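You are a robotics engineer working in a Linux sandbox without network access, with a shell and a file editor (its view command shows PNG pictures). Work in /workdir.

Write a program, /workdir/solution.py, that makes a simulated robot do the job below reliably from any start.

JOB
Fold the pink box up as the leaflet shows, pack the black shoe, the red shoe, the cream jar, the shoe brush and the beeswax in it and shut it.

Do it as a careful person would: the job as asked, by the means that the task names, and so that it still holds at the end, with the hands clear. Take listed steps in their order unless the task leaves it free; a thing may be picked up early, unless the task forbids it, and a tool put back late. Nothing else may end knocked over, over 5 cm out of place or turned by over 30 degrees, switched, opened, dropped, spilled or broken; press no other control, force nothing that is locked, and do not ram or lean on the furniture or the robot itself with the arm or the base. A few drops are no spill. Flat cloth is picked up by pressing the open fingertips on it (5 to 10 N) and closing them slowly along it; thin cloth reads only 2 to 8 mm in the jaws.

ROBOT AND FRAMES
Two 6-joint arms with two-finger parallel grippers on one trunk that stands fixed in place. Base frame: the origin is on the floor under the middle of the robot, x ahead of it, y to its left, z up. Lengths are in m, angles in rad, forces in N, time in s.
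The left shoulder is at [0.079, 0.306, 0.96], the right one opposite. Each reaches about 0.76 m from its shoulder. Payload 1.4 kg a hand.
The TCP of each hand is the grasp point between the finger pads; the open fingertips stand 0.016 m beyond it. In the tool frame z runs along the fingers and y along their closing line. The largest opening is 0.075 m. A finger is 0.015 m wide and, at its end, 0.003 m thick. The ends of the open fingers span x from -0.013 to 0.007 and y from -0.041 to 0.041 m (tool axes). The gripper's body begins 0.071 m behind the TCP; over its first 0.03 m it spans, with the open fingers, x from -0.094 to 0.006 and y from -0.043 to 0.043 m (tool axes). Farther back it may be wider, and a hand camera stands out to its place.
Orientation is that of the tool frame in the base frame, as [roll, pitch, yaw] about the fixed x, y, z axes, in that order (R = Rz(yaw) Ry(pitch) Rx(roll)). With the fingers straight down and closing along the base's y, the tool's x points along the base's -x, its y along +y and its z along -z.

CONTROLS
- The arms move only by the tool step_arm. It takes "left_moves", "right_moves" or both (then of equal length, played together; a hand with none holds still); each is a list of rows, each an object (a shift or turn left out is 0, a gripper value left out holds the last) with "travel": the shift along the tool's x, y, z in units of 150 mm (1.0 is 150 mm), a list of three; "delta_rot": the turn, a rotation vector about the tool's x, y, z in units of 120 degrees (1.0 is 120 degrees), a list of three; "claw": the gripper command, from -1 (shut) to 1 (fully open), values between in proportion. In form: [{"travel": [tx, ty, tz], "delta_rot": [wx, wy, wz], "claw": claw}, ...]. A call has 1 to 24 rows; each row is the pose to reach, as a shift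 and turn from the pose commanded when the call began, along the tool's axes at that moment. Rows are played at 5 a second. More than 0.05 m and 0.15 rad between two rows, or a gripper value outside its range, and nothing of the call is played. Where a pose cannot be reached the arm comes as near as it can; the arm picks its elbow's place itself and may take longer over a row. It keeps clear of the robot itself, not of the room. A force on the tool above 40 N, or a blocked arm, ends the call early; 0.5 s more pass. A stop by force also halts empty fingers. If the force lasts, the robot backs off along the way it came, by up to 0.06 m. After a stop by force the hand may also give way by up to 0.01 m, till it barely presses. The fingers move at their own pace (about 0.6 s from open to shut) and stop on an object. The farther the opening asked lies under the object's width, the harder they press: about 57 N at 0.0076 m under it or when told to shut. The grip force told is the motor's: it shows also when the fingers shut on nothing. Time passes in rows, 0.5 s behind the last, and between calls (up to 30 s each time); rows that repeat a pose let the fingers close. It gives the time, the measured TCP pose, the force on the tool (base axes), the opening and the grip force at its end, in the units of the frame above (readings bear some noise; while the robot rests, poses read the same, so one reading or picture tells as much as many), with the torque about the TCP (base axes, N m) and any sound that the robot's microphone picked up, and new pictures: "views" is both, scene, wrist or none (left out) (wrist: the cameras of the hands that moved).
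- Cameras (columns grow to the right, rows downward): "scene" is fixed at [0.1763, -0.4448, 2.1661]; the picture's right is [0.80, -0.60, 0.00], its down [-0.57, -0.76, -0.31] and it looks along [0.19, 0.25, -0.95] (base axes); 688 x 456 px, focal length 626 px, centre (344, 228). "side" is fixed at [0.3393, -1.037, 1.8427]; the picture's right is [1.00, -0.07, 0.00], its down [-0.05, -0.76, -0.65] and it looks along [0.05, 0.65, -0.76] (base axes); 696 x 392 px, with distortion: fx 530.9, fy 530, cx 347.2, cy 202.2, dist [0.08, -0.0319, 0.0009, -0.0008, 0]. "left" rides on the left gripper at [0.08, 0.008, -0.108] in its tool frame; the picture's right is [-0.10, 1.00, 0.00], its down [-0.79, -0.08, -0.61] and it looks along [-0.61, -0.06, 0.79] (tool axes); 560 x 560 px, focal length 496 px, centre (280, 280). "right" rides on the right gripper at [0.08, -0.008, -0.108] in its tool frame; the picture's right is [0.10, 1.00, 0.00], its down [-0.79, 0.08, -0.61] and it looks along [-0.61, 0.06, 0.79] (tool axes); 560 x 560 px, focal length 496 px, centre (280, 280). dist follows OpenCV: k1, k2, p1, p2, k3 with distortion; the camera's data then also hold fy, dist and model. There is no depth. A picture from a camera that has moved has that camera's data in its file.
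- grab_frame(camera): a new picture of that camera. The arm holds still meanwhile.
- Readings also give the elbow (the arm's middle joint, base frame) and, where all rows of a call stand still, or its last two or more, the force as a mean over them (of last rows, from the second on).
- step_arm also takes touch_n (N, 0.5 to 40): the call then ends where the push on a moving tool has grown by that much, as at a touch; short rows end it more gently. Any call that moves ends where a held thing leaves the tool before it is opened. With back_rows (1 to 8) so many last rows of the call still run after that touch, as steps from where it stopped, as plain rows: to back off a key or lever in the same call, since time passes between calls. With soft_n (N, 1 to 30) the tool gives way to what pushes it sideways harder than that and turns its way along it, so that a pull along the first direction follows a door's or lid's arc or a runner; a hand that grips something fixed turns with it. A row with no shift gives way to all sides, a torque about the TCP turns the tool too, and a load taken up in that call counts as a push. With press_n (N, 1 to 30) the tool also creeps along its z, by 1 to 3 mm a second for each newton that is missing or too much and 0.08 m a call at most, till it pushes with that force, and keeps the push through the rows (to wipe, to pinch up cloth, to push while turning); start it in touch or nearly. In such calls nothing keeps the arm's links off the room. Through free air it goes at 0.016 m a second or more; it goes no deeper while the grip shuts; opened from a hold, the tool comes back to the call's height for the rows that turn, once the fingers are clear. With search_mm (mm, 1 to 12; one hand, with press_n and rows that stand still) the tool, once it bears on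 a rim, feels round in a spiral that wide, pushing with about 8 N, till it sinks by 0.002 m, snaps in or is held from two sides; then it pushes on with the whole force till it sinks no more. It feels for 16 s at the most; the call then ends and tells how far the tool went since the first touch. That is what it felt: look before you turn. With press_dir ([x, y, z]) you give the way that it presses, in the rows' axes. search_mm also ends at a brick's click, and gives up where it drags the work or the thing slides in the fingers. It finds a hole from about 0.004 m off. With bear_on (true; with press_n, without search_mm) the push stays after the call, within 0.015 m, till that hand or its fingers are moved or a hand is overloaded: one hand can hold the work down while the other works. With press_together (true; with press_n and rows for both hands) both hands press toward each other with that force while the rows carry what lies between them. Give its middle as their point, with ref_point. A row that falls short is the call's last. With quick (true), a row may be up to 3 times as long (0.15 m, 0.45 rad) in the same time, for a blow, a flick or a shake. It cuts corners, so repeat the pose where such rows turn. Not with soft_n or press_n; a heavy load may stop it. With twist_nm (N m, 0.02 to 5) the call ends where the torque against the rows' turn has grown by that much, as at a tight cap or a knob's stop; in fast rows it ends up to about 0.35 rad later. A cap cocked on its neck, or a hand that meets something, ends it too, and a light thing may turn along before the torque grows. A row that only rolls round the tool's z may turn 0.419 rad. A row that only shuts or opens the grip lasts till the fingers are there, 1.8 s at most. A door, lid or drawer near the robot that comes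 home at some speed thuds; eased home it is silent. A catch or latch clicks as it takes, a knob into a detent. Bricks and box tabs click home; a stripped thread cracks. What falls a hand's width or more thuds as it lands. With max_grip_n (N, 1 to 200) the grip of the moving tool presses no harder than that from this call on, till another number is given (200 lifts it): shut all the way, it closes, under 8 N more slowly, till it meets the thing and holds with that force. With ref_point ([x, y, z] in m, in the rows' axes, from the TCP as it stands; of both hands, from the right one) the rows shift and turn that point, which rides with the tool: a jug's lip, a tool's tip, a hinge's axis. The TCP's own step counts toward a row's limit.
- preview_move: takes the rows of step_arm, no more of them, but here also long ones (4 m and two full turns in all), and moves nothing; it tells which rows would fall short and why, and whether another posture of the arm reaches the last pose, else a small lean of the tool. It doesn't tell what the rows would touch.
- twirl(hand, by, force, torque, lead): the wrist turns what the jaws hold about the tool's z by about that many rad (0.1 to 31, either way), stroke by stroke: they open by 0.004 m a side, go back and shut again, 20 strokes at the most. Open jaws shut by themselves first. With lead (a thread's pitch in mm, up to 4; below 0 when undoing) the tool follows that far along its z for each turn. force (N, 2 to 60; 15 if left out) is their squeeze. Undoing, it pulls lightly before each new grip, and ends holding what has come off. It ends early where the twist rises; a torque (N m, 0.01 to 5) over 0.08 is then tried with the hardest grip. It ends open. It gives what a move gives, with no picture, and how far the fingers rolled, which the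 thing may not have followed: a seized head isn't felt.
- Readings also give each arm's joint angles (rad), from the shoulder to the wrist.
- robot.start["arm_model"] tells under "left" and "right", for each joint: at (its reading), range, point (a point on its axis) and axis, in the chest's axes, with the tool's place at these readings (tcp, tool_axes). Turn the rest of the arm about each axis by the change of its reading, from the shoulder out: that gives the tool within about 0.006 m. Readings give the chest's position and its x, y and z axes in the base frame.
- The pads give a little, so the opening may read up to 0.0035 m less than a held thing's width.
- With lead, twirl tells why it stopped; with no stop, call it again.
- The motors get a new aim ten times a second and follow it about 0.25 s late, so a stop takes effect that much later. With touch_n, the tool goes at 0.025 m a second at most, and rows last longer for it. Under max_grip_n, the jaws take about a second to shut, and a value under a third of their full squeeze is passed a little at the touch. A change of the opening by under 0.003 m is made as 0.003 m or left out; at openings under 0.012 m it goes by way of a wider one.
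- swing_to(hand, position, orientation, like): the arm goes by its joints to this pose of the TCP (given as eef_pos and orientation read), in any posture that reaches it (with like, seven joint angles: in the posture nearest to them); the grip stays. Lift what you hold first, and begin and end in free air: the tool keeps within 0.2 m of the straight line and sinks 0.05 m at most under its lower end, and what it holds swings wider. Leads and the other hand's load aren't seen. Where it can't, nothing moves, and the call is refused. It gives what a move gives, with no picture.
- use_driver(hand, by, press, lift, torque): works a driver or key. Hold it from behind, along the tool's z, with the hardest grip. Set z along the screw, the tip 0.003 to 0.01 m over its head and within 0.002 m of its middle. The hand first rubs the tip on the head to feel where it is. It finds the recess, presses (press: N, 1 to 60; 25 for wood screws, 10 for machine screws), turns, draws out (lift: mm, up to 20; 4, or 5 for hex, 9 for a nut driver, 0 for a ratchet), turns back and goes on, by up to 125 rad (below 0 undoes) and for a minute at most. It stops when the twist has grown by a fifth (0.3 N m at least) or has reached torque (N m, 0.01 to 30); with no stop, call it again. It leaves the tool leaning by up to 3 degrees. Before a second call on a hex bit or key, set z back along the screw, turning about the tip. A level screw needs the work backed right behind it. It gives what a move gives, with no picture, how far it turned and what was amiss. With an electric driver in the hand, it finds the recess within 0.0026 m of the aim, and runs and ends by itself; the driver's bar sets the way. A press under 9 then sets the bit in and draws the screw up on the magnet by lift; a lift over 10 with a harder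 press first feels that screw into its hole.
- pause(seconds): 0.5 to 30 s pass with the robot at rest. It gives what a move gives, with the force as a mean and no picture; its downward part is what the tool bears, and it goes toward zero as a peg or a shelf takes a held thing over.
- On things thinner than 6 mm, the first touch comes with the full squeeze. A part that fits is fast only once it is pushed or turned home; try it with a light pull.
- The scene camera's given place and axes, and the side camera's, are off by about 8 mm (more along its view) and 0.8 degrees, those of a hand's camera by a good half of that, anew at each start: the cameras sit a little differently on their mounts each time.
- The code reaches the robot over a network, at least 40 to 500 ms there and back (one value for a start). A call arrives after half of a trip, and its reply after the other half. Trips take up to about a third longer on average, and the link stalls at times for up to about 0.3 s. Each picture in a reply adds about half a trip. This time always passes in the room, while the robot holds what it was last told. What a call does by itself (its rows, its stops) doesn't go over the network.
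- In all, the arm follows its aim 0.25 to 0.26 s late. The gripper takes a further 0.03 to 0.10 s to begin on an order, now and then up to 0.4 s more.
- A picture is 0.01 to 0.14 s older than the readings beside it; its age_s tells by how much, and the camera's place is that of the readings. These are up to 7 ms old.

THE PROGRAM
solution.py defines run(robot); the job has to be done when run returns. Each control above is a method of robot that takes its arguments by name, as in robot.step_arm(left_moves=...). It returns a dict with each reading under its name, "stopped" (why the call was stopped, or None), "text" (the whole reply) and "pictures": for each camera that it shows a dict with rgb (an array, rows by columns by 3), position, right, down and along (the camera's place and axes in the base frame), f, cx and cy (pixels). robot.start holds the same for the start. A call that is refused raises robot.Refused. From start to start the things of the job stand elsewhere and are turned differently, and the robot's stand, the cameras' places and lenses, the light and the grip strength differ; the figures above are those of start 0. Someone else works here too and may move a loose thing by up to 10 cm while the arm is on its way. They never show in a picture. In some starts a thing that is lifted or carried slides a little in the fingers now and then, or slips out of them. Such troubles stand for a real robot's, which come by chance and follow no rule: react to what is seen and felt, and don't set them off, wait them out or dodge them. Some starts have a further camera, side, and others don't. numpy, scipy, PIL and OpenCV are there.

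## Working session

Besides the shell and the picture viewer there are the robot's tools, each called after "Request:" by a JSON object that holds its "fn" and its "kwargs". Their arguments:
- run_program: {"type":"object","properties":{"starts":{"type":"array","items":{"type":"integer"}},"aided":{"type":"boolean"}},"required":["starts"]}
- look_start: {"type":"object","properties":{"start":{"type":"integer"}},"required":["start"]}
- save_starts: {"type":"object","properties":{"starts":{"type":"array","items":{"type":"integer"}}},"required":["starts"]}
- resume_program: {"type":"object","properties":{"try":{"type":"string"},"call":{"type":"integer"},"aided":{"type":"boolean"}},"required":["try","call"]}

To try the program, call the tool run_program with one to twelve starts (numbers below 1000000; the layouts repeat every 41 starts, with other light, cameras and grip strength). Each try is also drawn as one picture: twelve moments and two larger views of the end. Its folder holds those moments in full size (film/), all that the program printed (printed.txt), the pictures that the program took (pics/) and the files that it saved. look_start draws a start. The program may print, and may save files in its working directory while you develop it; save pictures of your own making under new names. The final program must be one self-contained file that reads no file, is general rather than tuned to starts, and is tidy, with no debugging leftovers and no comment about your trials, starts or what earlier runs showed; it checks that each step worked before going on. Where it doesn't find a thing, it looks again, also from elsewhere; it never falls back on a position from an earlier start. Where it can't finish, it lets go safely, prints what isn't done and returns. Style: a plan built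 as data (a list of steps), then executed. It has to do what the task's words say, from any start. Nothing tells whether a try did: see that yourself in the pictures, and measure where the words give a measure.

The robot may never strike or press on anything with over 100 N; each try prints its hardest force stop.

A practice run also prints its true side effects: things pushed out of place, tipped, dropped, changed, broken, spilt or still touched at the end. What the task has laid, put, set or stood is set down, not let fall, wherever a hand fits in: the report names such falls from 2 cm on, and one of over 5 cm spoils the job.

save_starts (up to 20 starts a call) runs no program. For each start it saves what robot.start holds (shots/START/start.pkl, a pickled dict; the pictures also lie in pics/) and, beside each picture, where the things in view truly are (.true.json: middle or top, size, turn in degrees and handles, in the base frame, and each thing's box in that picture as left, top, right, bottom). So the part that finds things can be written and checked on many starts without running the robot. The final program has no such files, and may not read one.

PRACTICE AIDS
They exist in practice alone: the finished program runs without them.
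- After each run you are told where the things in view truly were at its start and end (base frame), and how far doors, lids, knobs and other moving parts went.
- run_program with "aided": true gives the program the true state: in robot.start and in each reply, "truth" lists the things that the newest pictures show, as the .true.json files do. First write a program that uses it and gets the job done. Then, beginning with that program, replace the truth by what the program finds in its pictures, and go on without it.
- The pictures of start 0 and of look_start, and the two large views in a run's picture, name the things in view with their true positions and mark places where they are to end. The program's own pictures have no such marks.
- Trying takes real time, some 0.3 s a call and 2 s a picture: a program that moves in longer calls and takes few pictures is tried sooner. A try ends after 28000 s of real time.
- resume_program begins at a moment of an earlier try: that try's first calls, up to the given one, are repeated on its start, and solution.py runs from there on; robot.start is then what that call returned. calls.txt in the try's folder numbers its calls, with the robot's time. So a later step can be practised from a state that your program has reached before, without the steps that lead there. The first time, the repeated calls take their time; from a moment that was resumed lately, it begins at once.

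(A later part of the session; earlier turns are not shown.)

```bash
cd /workdir && cat > /tmp/e4.py <<'E'
from ed import *
sub('h_pack.py','''        self.allowance = np.clip(8 - self.hope, 0, 30)      # a thing that is hard to take is taken all the same
        self.hemmed_in = self.hope < -5 and cell.drawn.count(name) < 2
        self.hope, self.options, self.easy = self.hope + self.allowance, [], False
''','''        self.allowance = np.clip(8 - self.hope, 0, 30)      # a thing that is hard to take is taken all the same
        self.options, self.easy = [], False
''')
sub('h_pack.py','if min(transfers.hope, 14) - costs[i] <= best[0]:','if min(transfers.hope + transfers.allowance, 14) - costs[i] <= best[0]:')
between('h_pack.py','def ways_out(','def draw_out(','''def ways_out(cell, name):
    """The way to drag a thing, if it has room to come along and has not been dragged enough."""
    (x, y, _), obstacles = place_of(cell.things[name]), cell.obstacles(name)
    frame = box_at(x, y, bearing(380 - x, -y / 3))
    drawn = apply(cell.things[name], thing_points(name)) + 55 * frame[:3, 0]
    if cell.drawn.count(name) > 1 or cKDTree(obstacles[obstacles[:, 2] > TABLE + 8]).query(drawn)[0].min() < 8:
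        return []
    drags = Ways([Drag((6, 0), roll, lean, (2, 0, -3), 0.0) for roll in range(0, 360, 30) for lean in range(-45, 46, 15)], NOTHING)
    options = [(room - drag.cost, [drag.given(arm, frame)])
               for arm in cell.arms.values() for drag, room, _ in drags.open_to(arm, frame, obstacles)]
    return max(options, key=lambda option: option[0], default=(0, []))[1]


''')
sub('h_pack.py','''def unhem(cell, name):
    """Draw a thing out if the jaws can hardly take it where it lies."""
    if name in cell.things and Transfers(cell, name, cell.obstacles(name)).hemmed_in:''','''def unhem(cell, name, least=HOPELESS):
    """Draw a thing out if the jaws can hardly take it where it lies."""
    if name in cell.things and Transfers(cell, name, cell.obstacles(name)).hope < least:''')
sub('h_pack.py','HOVER = 80.0\n','HOVER, HOPELESS = 80.0, -8.0\n')
sub('k_run.py','''            unhem(cell, self.name)''','''            unhem(cell, self.name, 9 if self.name.endswith("shoe") else HOPELESS)''')
sub('k_run.py','''    """A step that gets a thing out of a tight corner while the flat blank still leaves the arms room for that."""''',
 '''    """A step that gets a thing out of an awkward place while the flat blank leaves room for that. Shoes are hard to hold askew."""''')
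between('k_run.py','''        transfers = Transfers(cell, self.name, cell.obstacles(self.name))''','''        return plan
''','''        transfers = Transfers(cell, self.name, cell.obstacles(self.name))
        without_box = Transfers(cell, self.name, np.r_[cell.fixtures, cell.loose_points(self.name)])
        drags = ways_out(cell, self.name) if without_box.hope < HOPELESS else []
        if drags:
            return lambda box, least: (EASY, drags)
        inside = np.r_[surface(cell.world.angles()), cell.contents()]
        handy = transfers.easy or self.name in cell.put_aside
        nearer = functools.cache(lambda: ways_aside(cell, self.name, Space(cell, [])))

        def plan(box, least):
            goal, obstacles = slots(cell, self.name, box)[0], np.r_[cell.fixtures, apply(box, inside)]
            score, ways = transfers.best(goal, obstacles, least, 12)
            if without_box.hope > transfers.hope + 3:       # where it is now, the box is in the hand's way
                its_score, its_ways = without_box.best(goal, obstacles, score, 12)
                if its_ways and sweep(its_ways[0].arm, stack(its_ways[0].outline()), obstacles)[0].min() > 10:
                    return its_score, its_ways
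            return (score, ways) if (score > EASY and not transfers.allowance) or handy or not nearer() else (EASY, nearer())

''')
# tuck
sub('j_shut.py','''    STAGES = ((23, 2, 65, 0.5), (23, -5, 58, 2.6), (23, -11, 53, 3.5), (22, -16, 50, 3.9))      # the lid's slope, x, z, push
    DESCENT = ((18, -16, 43, 3.9), (14, -15, 38, 3.7), (10, -14, 38, 3.2))''','''    STAGES = ((25, 2, 56, 0.5), (25, -5, 54, 2.6), (24, -11, 52, 3.5), (22, -16, 50, 3.9))      # the lid's slope, x, z, push
    DESCENT = ((18, -16, 43, 3.9), (14, -15, 38, 3.7), (10, -14, 38, 3.2))''')
sub('j_shut.py','return -22 < self.place()[0] < -7.5','return -25 < self.place()[0] < -7.5')
sub('j_shut.py','self.tip(22, 66), self.tip(*self.STAGES[-1][1:])','self.tip(22, 57), self.tip(*self.STAGES[-1][1:])')
sub('j_shut.py','''((33, -12), (31, -12), (29, 0), (28, 15), (27, 30), (26, 45))], step=6)
    show(26, sweep)
    cell.world.set_angle("lid", 64, 3)''','''((34, -12), (33, -12), (32, 0), (31, 15), (30, 30), (29, 45))], step=6)
    show(29, sweep)
    cell.world.set_angle("lid", 62, 3)''')
between('j_shut.py','def lead_lid(','def steer_flap_in(','''def lead_lid(cell, sweep, horn, slope, x, z, push, within=2.0):
    """Bring the lid to a slope, with the force that this turns out to take, and the other hand to a place.

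    While that pushes, the lid is not eased: the box would slide.
    """
    for _ in range(5):
        down = sweep.press + 0.7 * push
        cell.move({sweep.arm: [sweep.on_lid(slope, 45, -0.3 - max(0.75 * push, 0.38 * down - 1), down)],
                   horn.arm: [horn.tip(x, z, push)]}, step=4, turn=3)
        off = sweep.feel_lid()[0] - slope
        show(("A", slope, "%.1f %.1f" % (off, down)), sweep); show("   B", horn)  #D
        off = max(off, 0) if push else off
        sweep.press = np.clip(sweep.press + np.clip(0.45 * off, -3, 3), -2, 18)
        if abs(off) < within:
            return True
    return False


''')
sub('j_shut.py','lead_lid(cell, sweep, horn, 23, 22, 66, 0, within=1.5)','lead_lid(cell, sweep, horn, 25, 22, 57, 0, within=1.5)')
sub('j_shut.py','sweep.arm.move(sweep.on_lid(25, 45, -1.5, 3), step=4)','sweep.arm.move(sweep.on_lid(27, 45, -2, 3), step=4)')
E
python3 /tmp/e4.py; sed -i 's/raw=t.hope-t.allowance/raw=t.hope/' t_hope.py; grep -n "hope" src/*.py | cut -c1-170; for s in 128 135; do echo -- $s; grep -B7 "front wall slipped" runs/108_start$s/log.txt | grep -v "see \|CHECK\|survey"| cut -c1-170; done; grep -B12 -A6 "cannot be made" runs/108_start139/log.txt | cut -c1-200
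```

```text
src/f_plan.py:173:        hopes = np.array([min(room, its_room) - way.cost - helper.cost for helper, its_room, _ in helpers])
src/f_plan.py:175:            group = [i for i in np.argsort(-hopes, kind="stable")[first:first + 12] if hopes[i] > best[0]]
src/f_plan.py:180:            scores = np.minimum(hopes[group], spare - way.cost - [helpers[i][0].cost for i in group])
src/h_pack.py:47:            self.hope = max((room - pick.cost for options in found.values() for pick, room, _ in options), default=-np.inf)
src/h_pack.py:48:            if self.hope > 8:
src/h_pack.py:50:        self.allowance = np.clip(8 - self.hope, 0, 30)      # a thing that is hard to take is taken all the same
src/h_pack.py:210:    if name in cell.things and Transfers(cell, name, cell.obstacles(name)).hope < least:
src/h_pack.py:242:        if min(transfers.hope + transfers.allowance, 14) - costs[i] <= best[0]:
src/k_run.py:52:        drags = ways_out(cell, self.name) if without_box.hope < HOPELESS else []
src/k_run.py:62:            if without_box.hope > transfers.hope + 3:       # where it is now, the box is in the hand's way
-- 128
  511 hold miss [-4.1 -1.4 -1.4] P [  2.2  -2.7 -21.1] g74.7/0 SL86 FL90 BL89 BR86
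  check ['right', 'left'] True [1.1 0.1]
  521 anch tip [90.  -1.1] P [-6.7 -0.2 -1.9] g54.4/0 SL86 FL90 BL89 BR86
  523 rel tip [95.9  2.3] P [ 0.1 -0.2  0.2] g55.1/0 SL86 FL90 BL89 BR86
  531 anch tip [90.  -1.3] P [-4.9 -0.1 -1.9] g54.4/0 SL86 FL90 BL89 BR86
  532 45 tip [39.7 60.3] P [ 0.1 -0.1  0.3] g55.1/0 SL86 FL90 FR88 BL89
Setback: the front wall slipped off the finger
--
  555 hold miss [-4.6 -2.2 -1.4] P [  2.2  -2.8 -21.2] g74.7/0 SL86 FL90 BL89 BR86
  check ['right', 'left'] True [1.4 0.2]
  565 anch tip [90.  -1.5] P [-7.   0.  -1.8] g54.4/0 SL86 FL90 BL89 BR86
  567 rel tip [95.8  2.2] P [-0.1 -0.   0.1] g55.1/0 SL86 FL90 BL89 BR86
  572 anch tip [90.1 -1.6] P [-4.7 -0.2 -1.7] g54.8/0 SL86 FL90 BL89 BR86
  573 45 tip [39.  61.3] P [ 0.1 -0.  -0. ] g55.1/0 SL86 FL90 FR88 BL89
Setback: the front wall slipped off the finger
-- 135
  445 hold miss [-2.9  0.1 -1.2] P [ -1.    3.  -20.9] g74.8/0 SR86 FR89 BL89 BR89
  check ['left', 'right'] True [0.9 0.2]
  454 anch tip [90.4 -1.4] P [-6.7  0.  -1.9] g54.1/0 SR86 FR89 BL89 BR89
  456 rel tip [97.3  2.2] P [0.1 0.1 0.1] g54.4/0 SR86 FR89 BL89 BR89
  464 anch tip [90.4 -1.5] P [-4.8 -0.2 -2.2] g54.1/0 SR86 FR89 BL89 BR89
  465 45 tip [39.2 60.8] P [ 0.6 -0.1  1. ] g54.4/0 SR86 FL89 FR89 BR89
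Setback: the front wall slipped off the finger
  survey [440.5   5.2  96.9] SL94 SR94 FL86 FR92 BL88 BR93 FW90 WT80 IW100 BW29 LID2 WL94 WR94 FLAP70 | 433 9 z741 yaw97 t0  missing [] red[ 8 -1] cre[11 -4] sho[10 -4] bee[11 -2] bla[ 7 -3]
== STAGE 9 shut the lid
CHECKPOINT 0717 call 717 t1246 cpu87
== station [390.  75.  30.] 0.54
== leg [440.5   5.2  96.9] [390.  75.  30.] 20 of 20 right
    see 721 right 0.86
  check ['right'] True [4.8 0.2]
  724 hold miss [-1.6  0.7  0.5] P [ 0.  -0.4 -0.1] g8.7/53 SL90 FL90 FR90 BL89 FW90 WT78 IW103 BW33 WL87
    see 733 scene 0.51
    see 733 scene 0.47
    see 733 scene 0.47
    see 733 scene 0.49
Setback: the box cannot be made out
    see 734 scene 0.54
    see 734 scene 0.52
    see 734 scene 0.52
    see 734 scene 0.53
CHECKPOINT 0734 call 734 t1275 cpu93
== DO lid score 16 at [390.  75.  30.] Sweep l{} FrontPinch r{} Sweep l{} Sweep l{} Shoehorn r{sense1, along0, pitch-10}
```

```bash
cd /workdir && cat src/d_see.py; cat vdev.py | head -40
```

```text
# ---------------------------------------------------------------- seeing

# One finger's outline as its hand camera sees it (tool axes, y counted from the pad).
FINGER = np.array([(-34.28, 0, -24), (-6.22, 0, 15.04), (6.55, 0, 15.04), (6.55, 2.73, 15.04),
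                   (6.55, 7.46, -11.94), (6.55, 15.39, -31)])
FINGER_SAMPLES = ((0.05, 0.93, 14), (0.2, 0.8, 4), (0.35, 0.65, 3), (0.12, 0.85, 8), (0.12, 0.9, 10))


class View:
    """One picture, with what the robot read when it was taken."""

    def __init__(self, camera, picture, arm=None):
        self.camera, self.focal = camera, picture["f"]
        self.centre = np.array([picture["cx"], picture["cy"]], float)
        axes = Rotation.from_matrix(np.c_[picture["right"], picture["down"], picture["along"]]).as_matrix()
        self.mount = pose_of(axes, np.array(picture["position"]) * 1000)
        if arm:
            self.mount = inverse(arm.read_pose()) @ self.mount
            self.joints, self.gap = arm.bent_joints(), arm.gap()
        self.rgb = cv2.GaussianBlur(picture["rgb"].astype(np.float32), (0, 0), 0.8)
        red, green, blue = np.moveaxis(self.rgb, 2, 0)
        self.bright = self.rgb.max(2)
        self.redness, self.blueness = (red - green) / (red + green + 10), (blue - green) / (blue + green + 10)
        lit = np.percentile(self.bright[:len(red) * 2 // 3], 70)
        self.clear = cv2.erode((self.bright > 0.45 * lit).astype(np.uint8), np.ones((5, 5))) > 0
        card = self.clear & (self.redness > 0.1) & (self.redness < 0.24) & (self.blueness > -0.05)
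        self.card_redness = np.median(self.redness[card]) if card.sum() > 300 else 0.16
        self.pink = np.clip((self.redness - self.card_redness) / 0.16 + 1, -0.2, 1.2)
        self.clear &= (self.redness < self.card_redness + 0.14) & ((self.pink < 0.4) | (self.blueness > -0.08))

    def pixels(self, points):
        """Where points, given in the camera's frame, fall in the picture."""
        return points[..., :2] / np.maximum(points[..., 2:], 5) * self.focal + self.centre

    def hull(self, points):
        return cv2.convexHull(np.round(np.clip(self.pixels(points), -9000, 9000)).astype(np.int32))

    def card_votes(self):
        return cv2.GaussianBlur(np.where(self.clear, np.clip(2 * self.pink - 1, -1, 1), 0).astype(np.float32), (0, 0), 1.5)

    def tints(self):
        """Each pixel's redness, yellowness and brightness against the table's."""
        plain = self.clear & (abs(self.redness) < 0.06) & (abs(self.blueness + 0.03) < 0.06)
        plain &= self.bright >= np.percentile(self.bright[plain], 40) if plain.any() else True
        rgb = self.rgb / (np.median(self.rgb[plain], 0) if plain.sum() > 500 else np.median(self.bright))
        red, green, blue = np.moveaxis(rgb, 2, 0)
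        return np.dstack([(red - green) / (red + green + 0.05), (green - blue) / (green + blue + 0.05), rgb.max(2)])

    def unhidden(self):
        """For each pixel, 0 where the camera's own hand hides the table, and else 1."""
        hidden = np.zeros(self.bright.shape, np.uint8)
        if self.camera in HANDS:
            finger = np.r_[FINGER, [(-94, 0, -40), (-94, 24, -40), (6.6, 24, -40), (6.6, 24, -70)]] + (0, self.gap / 2, 0)
            for part in (finger, finger * (1, -1, 1), grid((-120, 8), (-70, 70), (-56, -70))):
                cv2.fillConvexPoly(hidden, self.hull(apply(inverse(self.mount), part)), 1)
        return 1 - ((cv2.dilate(hidden, np.ones((61, 61))) > 0) & (self.tints[..., 2] < 0.55)).astype(np.float32)

    @functools.lru_cache(8)
    def votes(self, colour):
        """For each pixel that shows the table, 1 where it has a colour and -1 where it has not."""
        low, high = np.array(colour, np.float32).T
        return np.clip(np.minimum(self.tints - low, high - self.tints) / np.float32([0.02, 0.03, 0.1]), -1, 1).min(2) * self.unhidden


def sample(image, pixels, outside=0.0, order=1):
    return map_coordinates(image, [pixels[..., 1], pixels[..., 0]], order=order, cval=outside, output=np.float32)


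def find_edges(image, usable, pixels, normals, reach, least):
    """Along each normal, the offset of the image's steepest fall, and whether there is one."""
    offsets = np.arange(-reach - 2, reach + 2.1, 0.5)
    spots = pixels[:, None] + normals[:, None] * offsets[:, None]
    values, good = sample(image, spots), sample(usable.astype(np.uint8), spots, order=0)
    fall = (values[:, :-6] - values[:, 6:]) * good[:, :-6] * good[:, 6:] * good[:, 3:-3]
    offsets = offsets[3:-3]
    best = np.clip((fall * (1 - 0.3 * abs(offsets) / reach)).argmax(1), 1, len(offsets) - 2)
    before, peak, after = (fall[np.arange(len(best)), best + i] for i in (-1, 0, 1))
    found = (peak > least) & (before > 0) & (after > 0) & (peak >= 0.95 * np.maximum(before, after))
    return offsets[best] + np.clip(0.25 * (before - after) / np.minimum(before - 2 * peak + after, -1e-6), -0.5, 0.5), found


class World:
    """A Kalman filter over the box's place and creases, the arms' joint offsets and the cameras' mounts."""

    BOX = np.arange(3)
    ANGLE = {name: 3 + i for i, name in enumerate(HINGES)}
    OFFSETS = {"left": np.arange(17, 23), "right": np.arange(23, 29)}
    MOUNT = {"left": np.arange(29, 35), "right": np.arange(35, 41), "scene": np.arange(41, 47)}
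    STAND = {"left": np.arange(47, 52), "right": np.arange(52, 57)}
    JITTER = np.arange(57, 63)
    JITTER_SPREAD = [0.7, 0.7, 0.7, 0.12, 0.12, 0.12]

    def __init__(self):
        joints, mount = [1.0, 1.0, 1.0, 3.0, 3.0, 3.0], [4.5, 4.5, 5.0, 0.35, 0.35, 0.35]
        spread = ([50, 50, 20] + [0.05] * len(HINGES) + joints * 2 + mount * 2 + [8, 8, 14, 0.8, 0.8, 0.8]
                  + [8, 5, 4, 0.5, 0.7] * 2 + self.JITTER_SPREAD)
        self.state, self.covariance = np.zeros(len(spread)), np.diag(np.square(spread))
        self.state[0] = 400.0

    def offsets(self, hand):
        return np.radians(self.state[self.OFFSETS[hand]])

    def stand(self, hand, state=None):
        """The small pose by which an arm as a whole stands off its nominal place."""
        return FOOT[hand] @ nudge(np.r_[(self.state if state is None else state)[self.STAND[hand]], 0]) @ inverse(FOOT[hand])

    def box(self, state=None):
        return box_at(*(self.state if state is None else state)[self.BOX])

    def angle(self, name):
        return self.state[self.ANGLE[name]]

    def angles(self, state=None):
        return {name: (self.state if state is None else state)[i] for name, i in self.ANGLE.items()}

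    def panels(self, state=None):
        return unfold(self.box(state), self.angles(state))

    def camera(self, view, state=None):
        state = self.state if state is None else state
        pose = view.mount @ nudge(state[self.MOUNT[view.camera]]) @ nudge(state[self.JITTER])
        if view.camera in HANDS:
            joints = view.joints + np.radians(state[self.OFFSETS[view.camera]])
            pose = self.stand(view.camera, state) @ forward(view.camera, joints) @ pose
        return pose

    def doubt_box(self, shift_by, turn_by):
        self.covariance[self.BOX, self.BOX] += np.square([shift_by, shift_by, turn_by])

    def set_angle(self, name, angle, spread):
        self._reset(self.ANGLE[name], angle, spread)

    def set_box(self, box, shift_by, turn_by):
        self.state[self.BOX] = place_of(box)
        self.doubt_box(shift_by, turn_by)

    def _reset(self, index, value, spread):
        self.state[index] = value
        self.covariance[index, :] = self.covariance[:, index] = 0
        self.covariance[index, index] = np.square(spread)

    def _fit(self, state, active, measure, reaches):
        """Iterate edge search and a robust Gauss-Newton step; gives the state, its covariance and the last misses."""
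        prior, state = np.linalg.inv(self.covariance), state.copy()
        for reach in reaches:
            offset, expected = measure(state, reach)
            misses, slopes = offset(state), np.zeros((0, len(state)))
            if len(misses) < 12:
                return self.state, self.covariance, misses, expected
            slopes = np.zeros((len(misses), len(state)))
            for i in active:
                moved = state.copy()
                moved[i] += 0.01
                slopes[:, i] = (offset(moved) - misses) / 0.01
            scale, step = max(0.7, reach / 5), np.zeros(len(state))
            for _ in range(6):
                weights = 1 / (1 + ((misses + slopes @ step) / scale) ** 2) / (2 * scale) ** 2
                information = prior + slopes.T @ (slopes * weights[:, None])
                step = -np.linalg.solve(information, slopes.T @ (weights * misses) + prior @ (state - self.state))
            state += step
            misses = misses + slopes @ step
        return state, np.linalg.inv(information), misses, expected

    def _accept(self, state, covariance):
        self.state, self.covariance = state, covariance
        self._reset(self.JITTER, 0.0, self.JITTER_SPREAD)

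    def see_fingers(self, view):
        """Calibrate a hand camera's mount from the outline of its own fingers."""
        points = np.concatenate([FINGER[i] + np.linspace(*shares)[:, None] * (FINGER[i + 1] - FINGER[i])
                                 for i, shares in enumerate(FINGER_SAMPLES)]) + (0, view.gap / 2, 0)
        along = np.concatenate([np.tile(unit(FINGER[i + 1] - FINGER[i]), (shares[2], 1))
                                for i, shares in enumerate(FINGER_SAMPLES)])
        points, along = np.r_[points, points * (1, -1, 1)], np.r_[along, -along * (1, -1, 1)]
        index = self.MOUNT[view.camera]

        def pixels(state, at):
            return view.pixels(apply(inverse(view.mount @ nudge(state[index])), at))

        def measure(state, reach):
            start = pixels(state, points)
            normals = unit(pixels(state, points + along) - start) @ [[0, -1], [1, 0]]
            offsets, found = find_edges(-view.bright, view.bright >= 0, start, normals, reach, 25)
            edges = start + normals * offsets[:, None]
            return (lambda trial: ((pixels(trial, points) - edges) * normals).sum(1)[found]), len(points)

        state, covariance, misses, expected = self._fit(self.state, index, measure, (35, 25, 12, 8, 5, 3, 3))
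        good = (abs(misses) < 0.8).sum() > 0.7 * expected
        if good:
            self._accept(state, covariance)
        return good

    def _outline(self, view, state, free):
        """The rim points that stand against the background: per panel, and all their pixels and outward normals."""
        to_camera = inverse(self.camera(view, state))
        poses = {name: to_camera @ pose for name, pose in self.panels(state).items()}
        covered = np.zeros(view.pink.shape, np.uint8)
        for name, pose in poses.items():
            cv2.fillConvexPoly(covered, view.hull(apply(pose, SLABS[name])), 1)
        rims, spots, normals = {}, [], []
        for name, pose in poses.items():
            points, along = RIMS[name]
            eye = inverse(pose)[:3, 3]
            across = unit(np.cross(along, points - eye))
            across *= np.sign((across * np.cross(along, (0, 0, 1))).sum(1))[:, None]
            points = points + np.sign(across[:, 2:]) * (0, 0, CARD / 2)
            seen = apply(pose, points)
            spot = view.pixels(seen)
            normal = unit(view.pixels(apply(pose, points + along)) - spot) @ [[0, -1], [1, 0]]
            normal *= np.sign(((view.pixels(apply(pose, points + across)) - spot) * normal).sum(1))[:, None]
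            keep = seen[:, 2] > 30
            for distance in (2, (2 + free) / 2, free):
                keep &= sample(covered, spot + normal * distance, 1, 0) == 0
            rims[name] = points[keep]
            spots.append(spot[keep])
            normals.append(normal[keep])
        return rims, np.concatenate(spots), np.concatenate(normals)

    def see_box(self, view, start=None, wider=()):
        """Fit the box's outline; gives the share of the outline in view that matches, and takes a good fit over."""
        reaches = wider + ((14, 8, 5, 3, 3) if view.camera in HANDS else (5, 4, 3, 2, 2))

        def measure(state, reach):
            rims, spots, normals = self._outline(view, state, reach + 3)
            offsets, found = find_edges(view.pink, view.clear, spots, normals, reach, 0.3)
            edges = spots + normals * offsets[:, None]

            def offset(trial):
                to_camera, poses = inverse(self.camera(view, trial)), self.panels(trial)
                seen = np.concatenate([apply(to_camera @ poses[name], points) for name, points in rims.items()])
                return ((view.pixels(seen) - edges) * normals).sum(1)[found]

            clear = view.clear.astype(np.uint8)
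            return offset, (sample(clear, spots + 4 * normals, 0, 0) * sample(clear, spots - 4 * normals, 0, 0)).sum()

        active = np.r_[self.BOX, self.loose_creases(0.1), self.OFFSETS.get(view.camera, []), self.STAND.get(view.camera, []),
                       self.MOUNT[view.camera], self.JITTER].astype(int)
        state, covariance, misses, expected = self._fit(self.state if start is None else start, active, measure, reaches)
        share = (abs(misses) < 1.3).sum() / max(expected, 30)
        if share > 0.6:
            self._accept(state, covariance)
        return share

    def card_share(self, view, name):
        """The share of a panel's place in the picture that shows lit card."""
        covered = np.zeros(view.pink.shape, np.uint8)
        cv2.fillConvexPoly(covered, view.hull(apply(inverse(self.camera(view)) @ self.panels()[name], SLABS[name])), 1)
        return (view.card_votes[cv2.erode(covered, np.ones((7, 7))) > 0] > 0).mean()

    def loose_creases(self, spread=8.0):
        return [i for i in self.ANGLE.values() if self.covariance[i, i] > spread ** 2]

    def search_angles(self, view):
        """Give the creases that are much in doubt the angles with which the box covers the picture's pink best."""
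        loose, to_camera, state = self.loose_creases(), inverse(self.camera(view)), self.state.copy()

        def suits(angles):
            state[loose] = angles
            covered = np.zeros(view.pink.shape, np.uint8)
            for name, pose in self.panels(state).items():
                cv2.fillConvexPoly(covered, view.hull(apply(to_camera @ pose, SLABS[name])), 1)
            return view.card_votes[covered > 0].sum() - 4 * (np.square(angles - self.state[loose]) / self.covariance[loose, loose]).sum()

        if loose:
            self._reset(loose, max(grid(*[np.arange(0, 96, 3 * len(loose))] * len(loose)), key=suits), 5)

    def search_box(self, view, shift_by, turn_by, start=None, grain=8.0):
        """The state with the box at the place, within the given ranges, where its outline suits the picture best."""
        state = (self.state if start is None else start).copy()
        poses, box = self.panels(state), self.box(state)
        camera = self.camera(view, state)
        wide = View.__new__(View)
        wide.focal, wide.centre, wide.pink = 300.0, np.array([450.0, 450.0]), np.zeros((900, 900))
        wide.camera, wide.mount, wide.joints = view.camera, view.mount, getattr(view, "joints", None)
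        rims, spots, normals = self._outline(wide, state, 8)
        points = np.concatenate([apply(poses[name], rim) for name, rim in rims.items()])
        outward = np.c_[normals, np.zeros(len(normals))] @ camera[:3, :3].T
        points, outward = points[::3], outward[::3]
        probes = apply(inverse(box), np.concatenate([points + outward * grain * k for k in (-0.7, -2, 0.7, 2)]))
        signs = np.repeat([1, 1, -1, -1], len(points))
        steps = np.arange(-(shift_by // grain), shift_by // grain + 1) * grain
        shifts = np.array([(x, y, 0) for x in steps for y in steps])
        to_camera, best = inverse(camera), (-np.inf, None)
        for turn in np.arange(-(turn_by // (grain / 2)), turn_by // (grain / 2) + 1) * grain / 2:
            seen = apply(to_camera @ box @ rz(turn), probes) + (shifts @ to_camera[:3, :3].T)[:, None]
            scores = sample(view.card_votes, view.pixels(seen), order=0) @ signs
            if scores.max() > best[0]:
                best = scores.max(), (*shifts[scores.argmax(), :2], turn)
        state[self.BOX] += best[1]
        return state


import pickle,glob,json,sys,os
os.environ['OMP_NUM_THREADS']='1'
exec('\n'.join(l for f in sorted(glob.glob('/workdir/src/*.py')) for l in open(f).read().split('\n') if not l.endswith('#D')))
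np.set_printoptions(precision=1,suppress=True,linewidth=200)
def start_view(n):
    s=pickle.load(open(f'shots/{n}/start.pkl','rb')); v=View('scene',s['pictures']['scene']); v.raw=s['pictures']['scene']['rgb']
    T={t['name']:t for t in json.load(open(f'shots/{n}/pics/000_scene.true.json'))['things']}
    return s,v,T
def saved_view(f):
    d=pickle.load(open(f,'rb')); rgb=d['rgb'] if 'rgb' in d else cv2.imdecode(d['png'],1)
    v=View(d['camera'],dict(f=d['focal'],cx=d['centre'][0],cy=d['centre'][1],right=(1,0,0),down=(0,1,0),along=(0,0,1),position=(0,0,0),rgb=rgb))
    v.mount,v.joints,v.gap,v.raw=d['mount'],d['joints'],d['gap'],rgb
    W=World(); W.state,W.covariance=d['state'].copy(),d['cov'].copy()
    return v,W,d
def V(run,start,call): return saved_view(f'runs/{run:03d}_start{start}/view_{call:04d}.pkl')
def mont(I,cols,name='v/a.png',size=None):
    I=[np.clip(i,0,255).astype(np.uint8) for i in I]; I=[i if i.ndim==3 else np.dstack([i]*3) for i in I]
    size=size or I[0].shape[1::-1]; I=[cv2.resize(i,size,interpolation=cv2.INTER_AREA) if i.shape[1::-1]!=size else i for i in I]; I+=[I[0]*0]*(-len(I)%cols)
    cv2.imwrite(name,np.vstack([np.hstack(I[k:k+cols]) for k in range(0,len(I),cols)])[...,::-1])
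def overlay(v,W,k=1):
    im=cv2.resize(v.raw,None,fx=k,fy=k,interpolation=cv2.INTER_CUBIC); tc=inverse(W.camera(v))
    for n,p in W.panels().items():
        pts=apply(tc@p,[(x,y,1.5) for x,y in PANELS[n][3]])
        if (pts[:,2]>20).all(): cv2.polylines(im,[np.round(((v.pixels(pts)+.5)*k-.5)*16).astype(np.int32)],True,(0,255,0),1,cv2.LINE_AA,4)
    return im
def crop(v,W,centre,half,k=3,im=None):
    c=v.pixels(apply(inverse(W.camera(v)),np.array(centre,float)))
    return cv2.resize(cv2.getRectSubPix(v.raw if im is None else im,(2*half,2*half),tuple(map(float,c))),None,fx=k,fy=k,interpolation=cv2.INTER_CUBIC)
def cal_view(n,Ws=[None]):
    if Ws[0] is None: Ws[0]=pickle.load(open('v/worlds.pkl','rb'))
    s,v,T=start_view(n); W=World(); W.state,W.covariance=Ws[0][n][0].copy(),Ws[0][n][1].copy(); return s,v,T,W
def true_pose(t,name):
    x,y,z=np.array(t['centre'])*1000; return shift(x,y,z-THINGS[name][2]/2)@rz(t['yaw']+(90 if 'shoe' in name[-4:] else 0))
```

```bash
cd /workdir && wc -l src/*.py && ls
```

```text
   257 src/a_geom.py
    98 src/b_box.py
   220 src/c_arm.py
   295 src/d_see.py
   126 src/d_things.py
   220 src/e_start.py
   198 src/f_plan.py
   438 src/g_fold.py
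   262 src/h_pack.py
   167 src/i_move.py
   180 src/j_shut.py
   216 src/k_run.py
  2677 total
__pycache__
alldry.sh
ck.py
dev.py
dry.py
dryrun.py
ed.py
empty.py
fit1.py
fit2.py
gs.py
hin.py
lib0.py
lib1.py
lib2.py
lk.py
log.pkl
maps.py
mk.sh
mont.py
off1.py
off2.py
off3.py
off4.py
off5.py
old
pics
q1.py
rl.py
runs
sb.sh
scan1.py
scan2.py
sd.py
shots
solution.py
src
start0
stats.py
summ.py
t0.py
t1.py
t2.py
t3.py
t5.py
t6.py
t7.py
t_drag.py
t_drag2.py
t_drag3.py
t_fit.py
t_hope.py
tab.py
tk.sh
tk2.py
top.py
v
vdev.py
wt.py
x1.py
x2.py
x3.py
x4.py
x5.py
y1.py
y10.py
y11.py
y2.py
y3.py
y4.py
y5.py
y6.py
y7.py
y8.py
y9.py
z1.py
z2.py
```

```bash
cd /workdir && cat mk.sh alldry.sh && cat dev.py && cat empty.py
```

```text
#!/bin/bash
# ./mk.sh X.py [checkpoint.pkl ...]
cd /workdir; cat src/*.py dev.py $(echo $1 | tr , " ") > solution.py; shift
if [ -n "$1" ]; then echo "DEV.resume = []" >> solution.py; fi
for c in "$@"; do echo "DEV.resume.append('$(base64 -w0 $c)')" >> solution.py; python3 -c "import pickle;print('$c call',pickle.load(open('$c','rb'))['calls'])"; done
python3 -m py_compile solution.py
#!/bin/bash
cd /workdir; export OMP_NUM_THREADS=1
seq ${1:-0} ${2:-40} | xargs -P2 -I{} sh -c 'timeout 150 python3 dryrun.py {} || echo {} TIMEOUT' > v/alldry.txt
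sort -n v/alldry.txt | sed 's/The box is folded, packed and shut./ok/' | cut -c1-150
import pickle, base64, sys, time
np.set_printoptions(precision=1, suppress=True, linewidth=200)
SHORT = {'pink box '+k: v for k, v in {'left side':'SL','right side':'SR','left front ear':'FL','right front ear':'FR','left back ear':'BL','right back ear':'BR','front wall':'FW','wall top':'WT','inner wall':'IW','back wall':'BW','lid':'LID','left lid wing':'WL','right lid wing':'WR','lid flap':'FLAP'}.items()}
class DEV: truth = {}; seen = []; calls = 0; cell = None; resume = None; stage = 0; until = 99; log = None; views = True; t0 = time.process_time()
_print = print
def print(*a, **k):
    """Everything goes to log.txt; only the outline is printed."""
    if DEV.log is None: DEV.log = open('log.txt', 'w')
    _print(*a, file=DEV.log, flush=True)
    if not str(a[0]).startswith(('  ', ' ', '==', 'CHECK')): _print(*a)
def _take(r):
    if r.get('truth'): DEV.seen = [t['name'] for t in r['truth']]
    for t in r.get('truth') or []: DEV.truth[t['name']] = t
_call = Cell.call
def _devcall(s, name, **a):
    DEV.calls += 1; DEV.cell = s
    try: r = _call(s, name, **a)
    except s.robot.Refused as e: print('  REFUSED', DEV.calls, name, str(e)[:200]); raise
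    _take(r)
    for l in r['text'].split('\n'):
        if name != 'preview_move' and not l.startswith(('left_', 'right_', 'time', 'chest', 'taken', 'stops so far', 'left joints allow', 'right joints allow')) and l.strip(): print('  !!', DEV.calls, l[:200])
    return r
Cell.call = _devcall
_look = Cell.look
def _devlook(s, camera):
    v = _look(s, camera); w = s.world
    if DEV.views: pickle.dump(dict(camera=camera, focal=v.focal, centre=v.centre, mount=v.mount, joints=getattr(v, 'joints', None), gap=getattr(v, 'gap', None), state=w.state, cov=w.covariance.astype(np.float64), truth=dict(DEV.truth), seen=DEV.seen, call=DEV.calls, things=dict(s.things), packed=dict(s.packed), png=cv2.imencode('.png', v.raw)[1]), open('view_%04d.pkl' % DEV.calls, 'wb'))
    return v
Cell.look = _devlook
_vinit = View.__init__
def _devview(s, camera, picture, arm=None): _vinit(s, camera, picture, arm); s.raw = picture['rgb']
View.__init__ = _devview
_see_box = World.see_box
def _devsee(s, view, *a):
    r = _see_box(s, view, *a); print('    see', DEV.calls, view.camera, '%.2f' % r); return r
World.see_box = _devsee
def now(name):
    k = 'pink box '+name.replace(' wing', ' lid wing'); return DEV.truth[k]['now'] if k in DEV.seen else np.nan
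def hinges(): return ' '.join('%s%.0f' % (v, DEV.truth[k]['now']) for k, v in SHORT.items() if k in DEV.seen and abs(DEV.truth[k]['now']) > 1.5)
def believed(w): return ' '.join('%s%.0f' % (v, w.angle(k[9:].replace('lid wing', 'wing'))) for k, v in SHORT.items() if abs(w.angle(k[9:].replace('lid wing', 'wing'))) > 1.5)
def truebox():
    b = DEV.truth.get('pink box'); return '%.0f %.0f z%.0f yaw%.0f t%s' % (*np.array(b['centre'])*1000, b['yaw'], b['tilt']) if b else ''
def thing_errors(cell):
    poses = {**cell.things, **{n: cell.world.box() @ p for n, p in cell.packed.items()}}
    return ' '.join('%s%s' % (n[:3], np.round(p[:2, 3] - np.array(DEV.truth[n]['centre'][:2]) * 1000).astype(int)) for n, p in poses.items() if n in DEV.seen)
def checkpoint(cell, name):
    d = dict(world=cell.world.__dict__, arms={h: {k: (v.__dict__ if k == 'goal' else v) for k, v in a.__dict__.items() if k not in ('cell', 'sent')} for h, a in cell.arms.items()}, calls=DEV.calls, time=cell.readings['time'], stage=DEV.stage, truth=DEV.truth, extra={k: v for k, v in cell.__dict__.items() if k not in ('robot', 'readings', 'world', 'arms')})
    pickle.dump(d, open('ck_%s.pkl' % name, 'wb')); print('CHECKPOINT', name, 'call', DEV.calls, 't%.0f' % cell.readings['time'], 'cpu%.0f' % (time.process_time() - DEV.t0))
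def begin(robot):
    _take(robot.start); cell = Cell(robot); DEV.cell = cell
    if DEV.resume:
        d = min((pickle.loads(base64.b64decode(r)) for r in DEV.resume), key=lambda d: abs(d.get('time', 0) - robot.start['time']) * ('time' in d) + sum(1000 * abs(np.array(t['centre']) - d['truth'][t['name']]['centre']).sum() for t in robot.start.get('truth') or [] if 'centre' in t and t['name'] in d['truth'])); cell.world.__dict__.update(d['world']); DEV.calls = d['calls']; DEV.stage = d.get('stage', 0); DEV.truth = {**d['truth'], **DEV.truth}; cell.__dict__.update(d['extra'])
        for h, a in d['arms'].items():
            g = Pose(None); g.__dict__.update(a['goal']); cell.arms[h].__dict__.update(a, goal=g)
    return cell
def skip(cell, index, title):
    if index < DEV.stage or index > DEV.until: return True
    DEV.stage = index; print('== STAGE', index, title)
_easiest = easiest_first
def _deveasiest(cell, steps):
    checkpoint(cell, '%04d' % DEV.calls); return _easiest(cell, steps)
PLAN = [(t, _deveasiest if a is _easiest else a, s) for t, a, s in PLAN]
def note(step, score, ways):
    def par(way): return type(way).__name__ + ' ' + way.arm.hand[0] + str({k: round(float(v)) for k, v in way.__dict__.items() if k in ('sense', 'pitch', 'along', 'ahead', 'skew')}).replace("'", '').replace(': ', '') + ('%s c%.0f' % (way.kind, way.cost) if hasattr(way, 'kind') else '')
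    print('== DO', step.name, 'score %.0f' % score, 'at', DEV.cell.world.state[:3], *map(par, ways))
def show(tag, f):
    if hasattr(f, 'place'): print(' ', DEV.calls, tag, 'tip', f.place(), 'P', f.arm.push() @ f.frame[:3,:3], 'g%.1f/%.0f' % (f.arm.gap(), f.arm.reading('grasp_force')), hinges())
    else: print(' ', DEV.calls, tag, 'miss', (f.arm.tool()-f.arm.goal.tool)[:3,3], 'P', f.arm.push(), 'g%.1f/%.0f' % (f.arm.gap(), f.arm.reading('grasp_force')), hinges())
```

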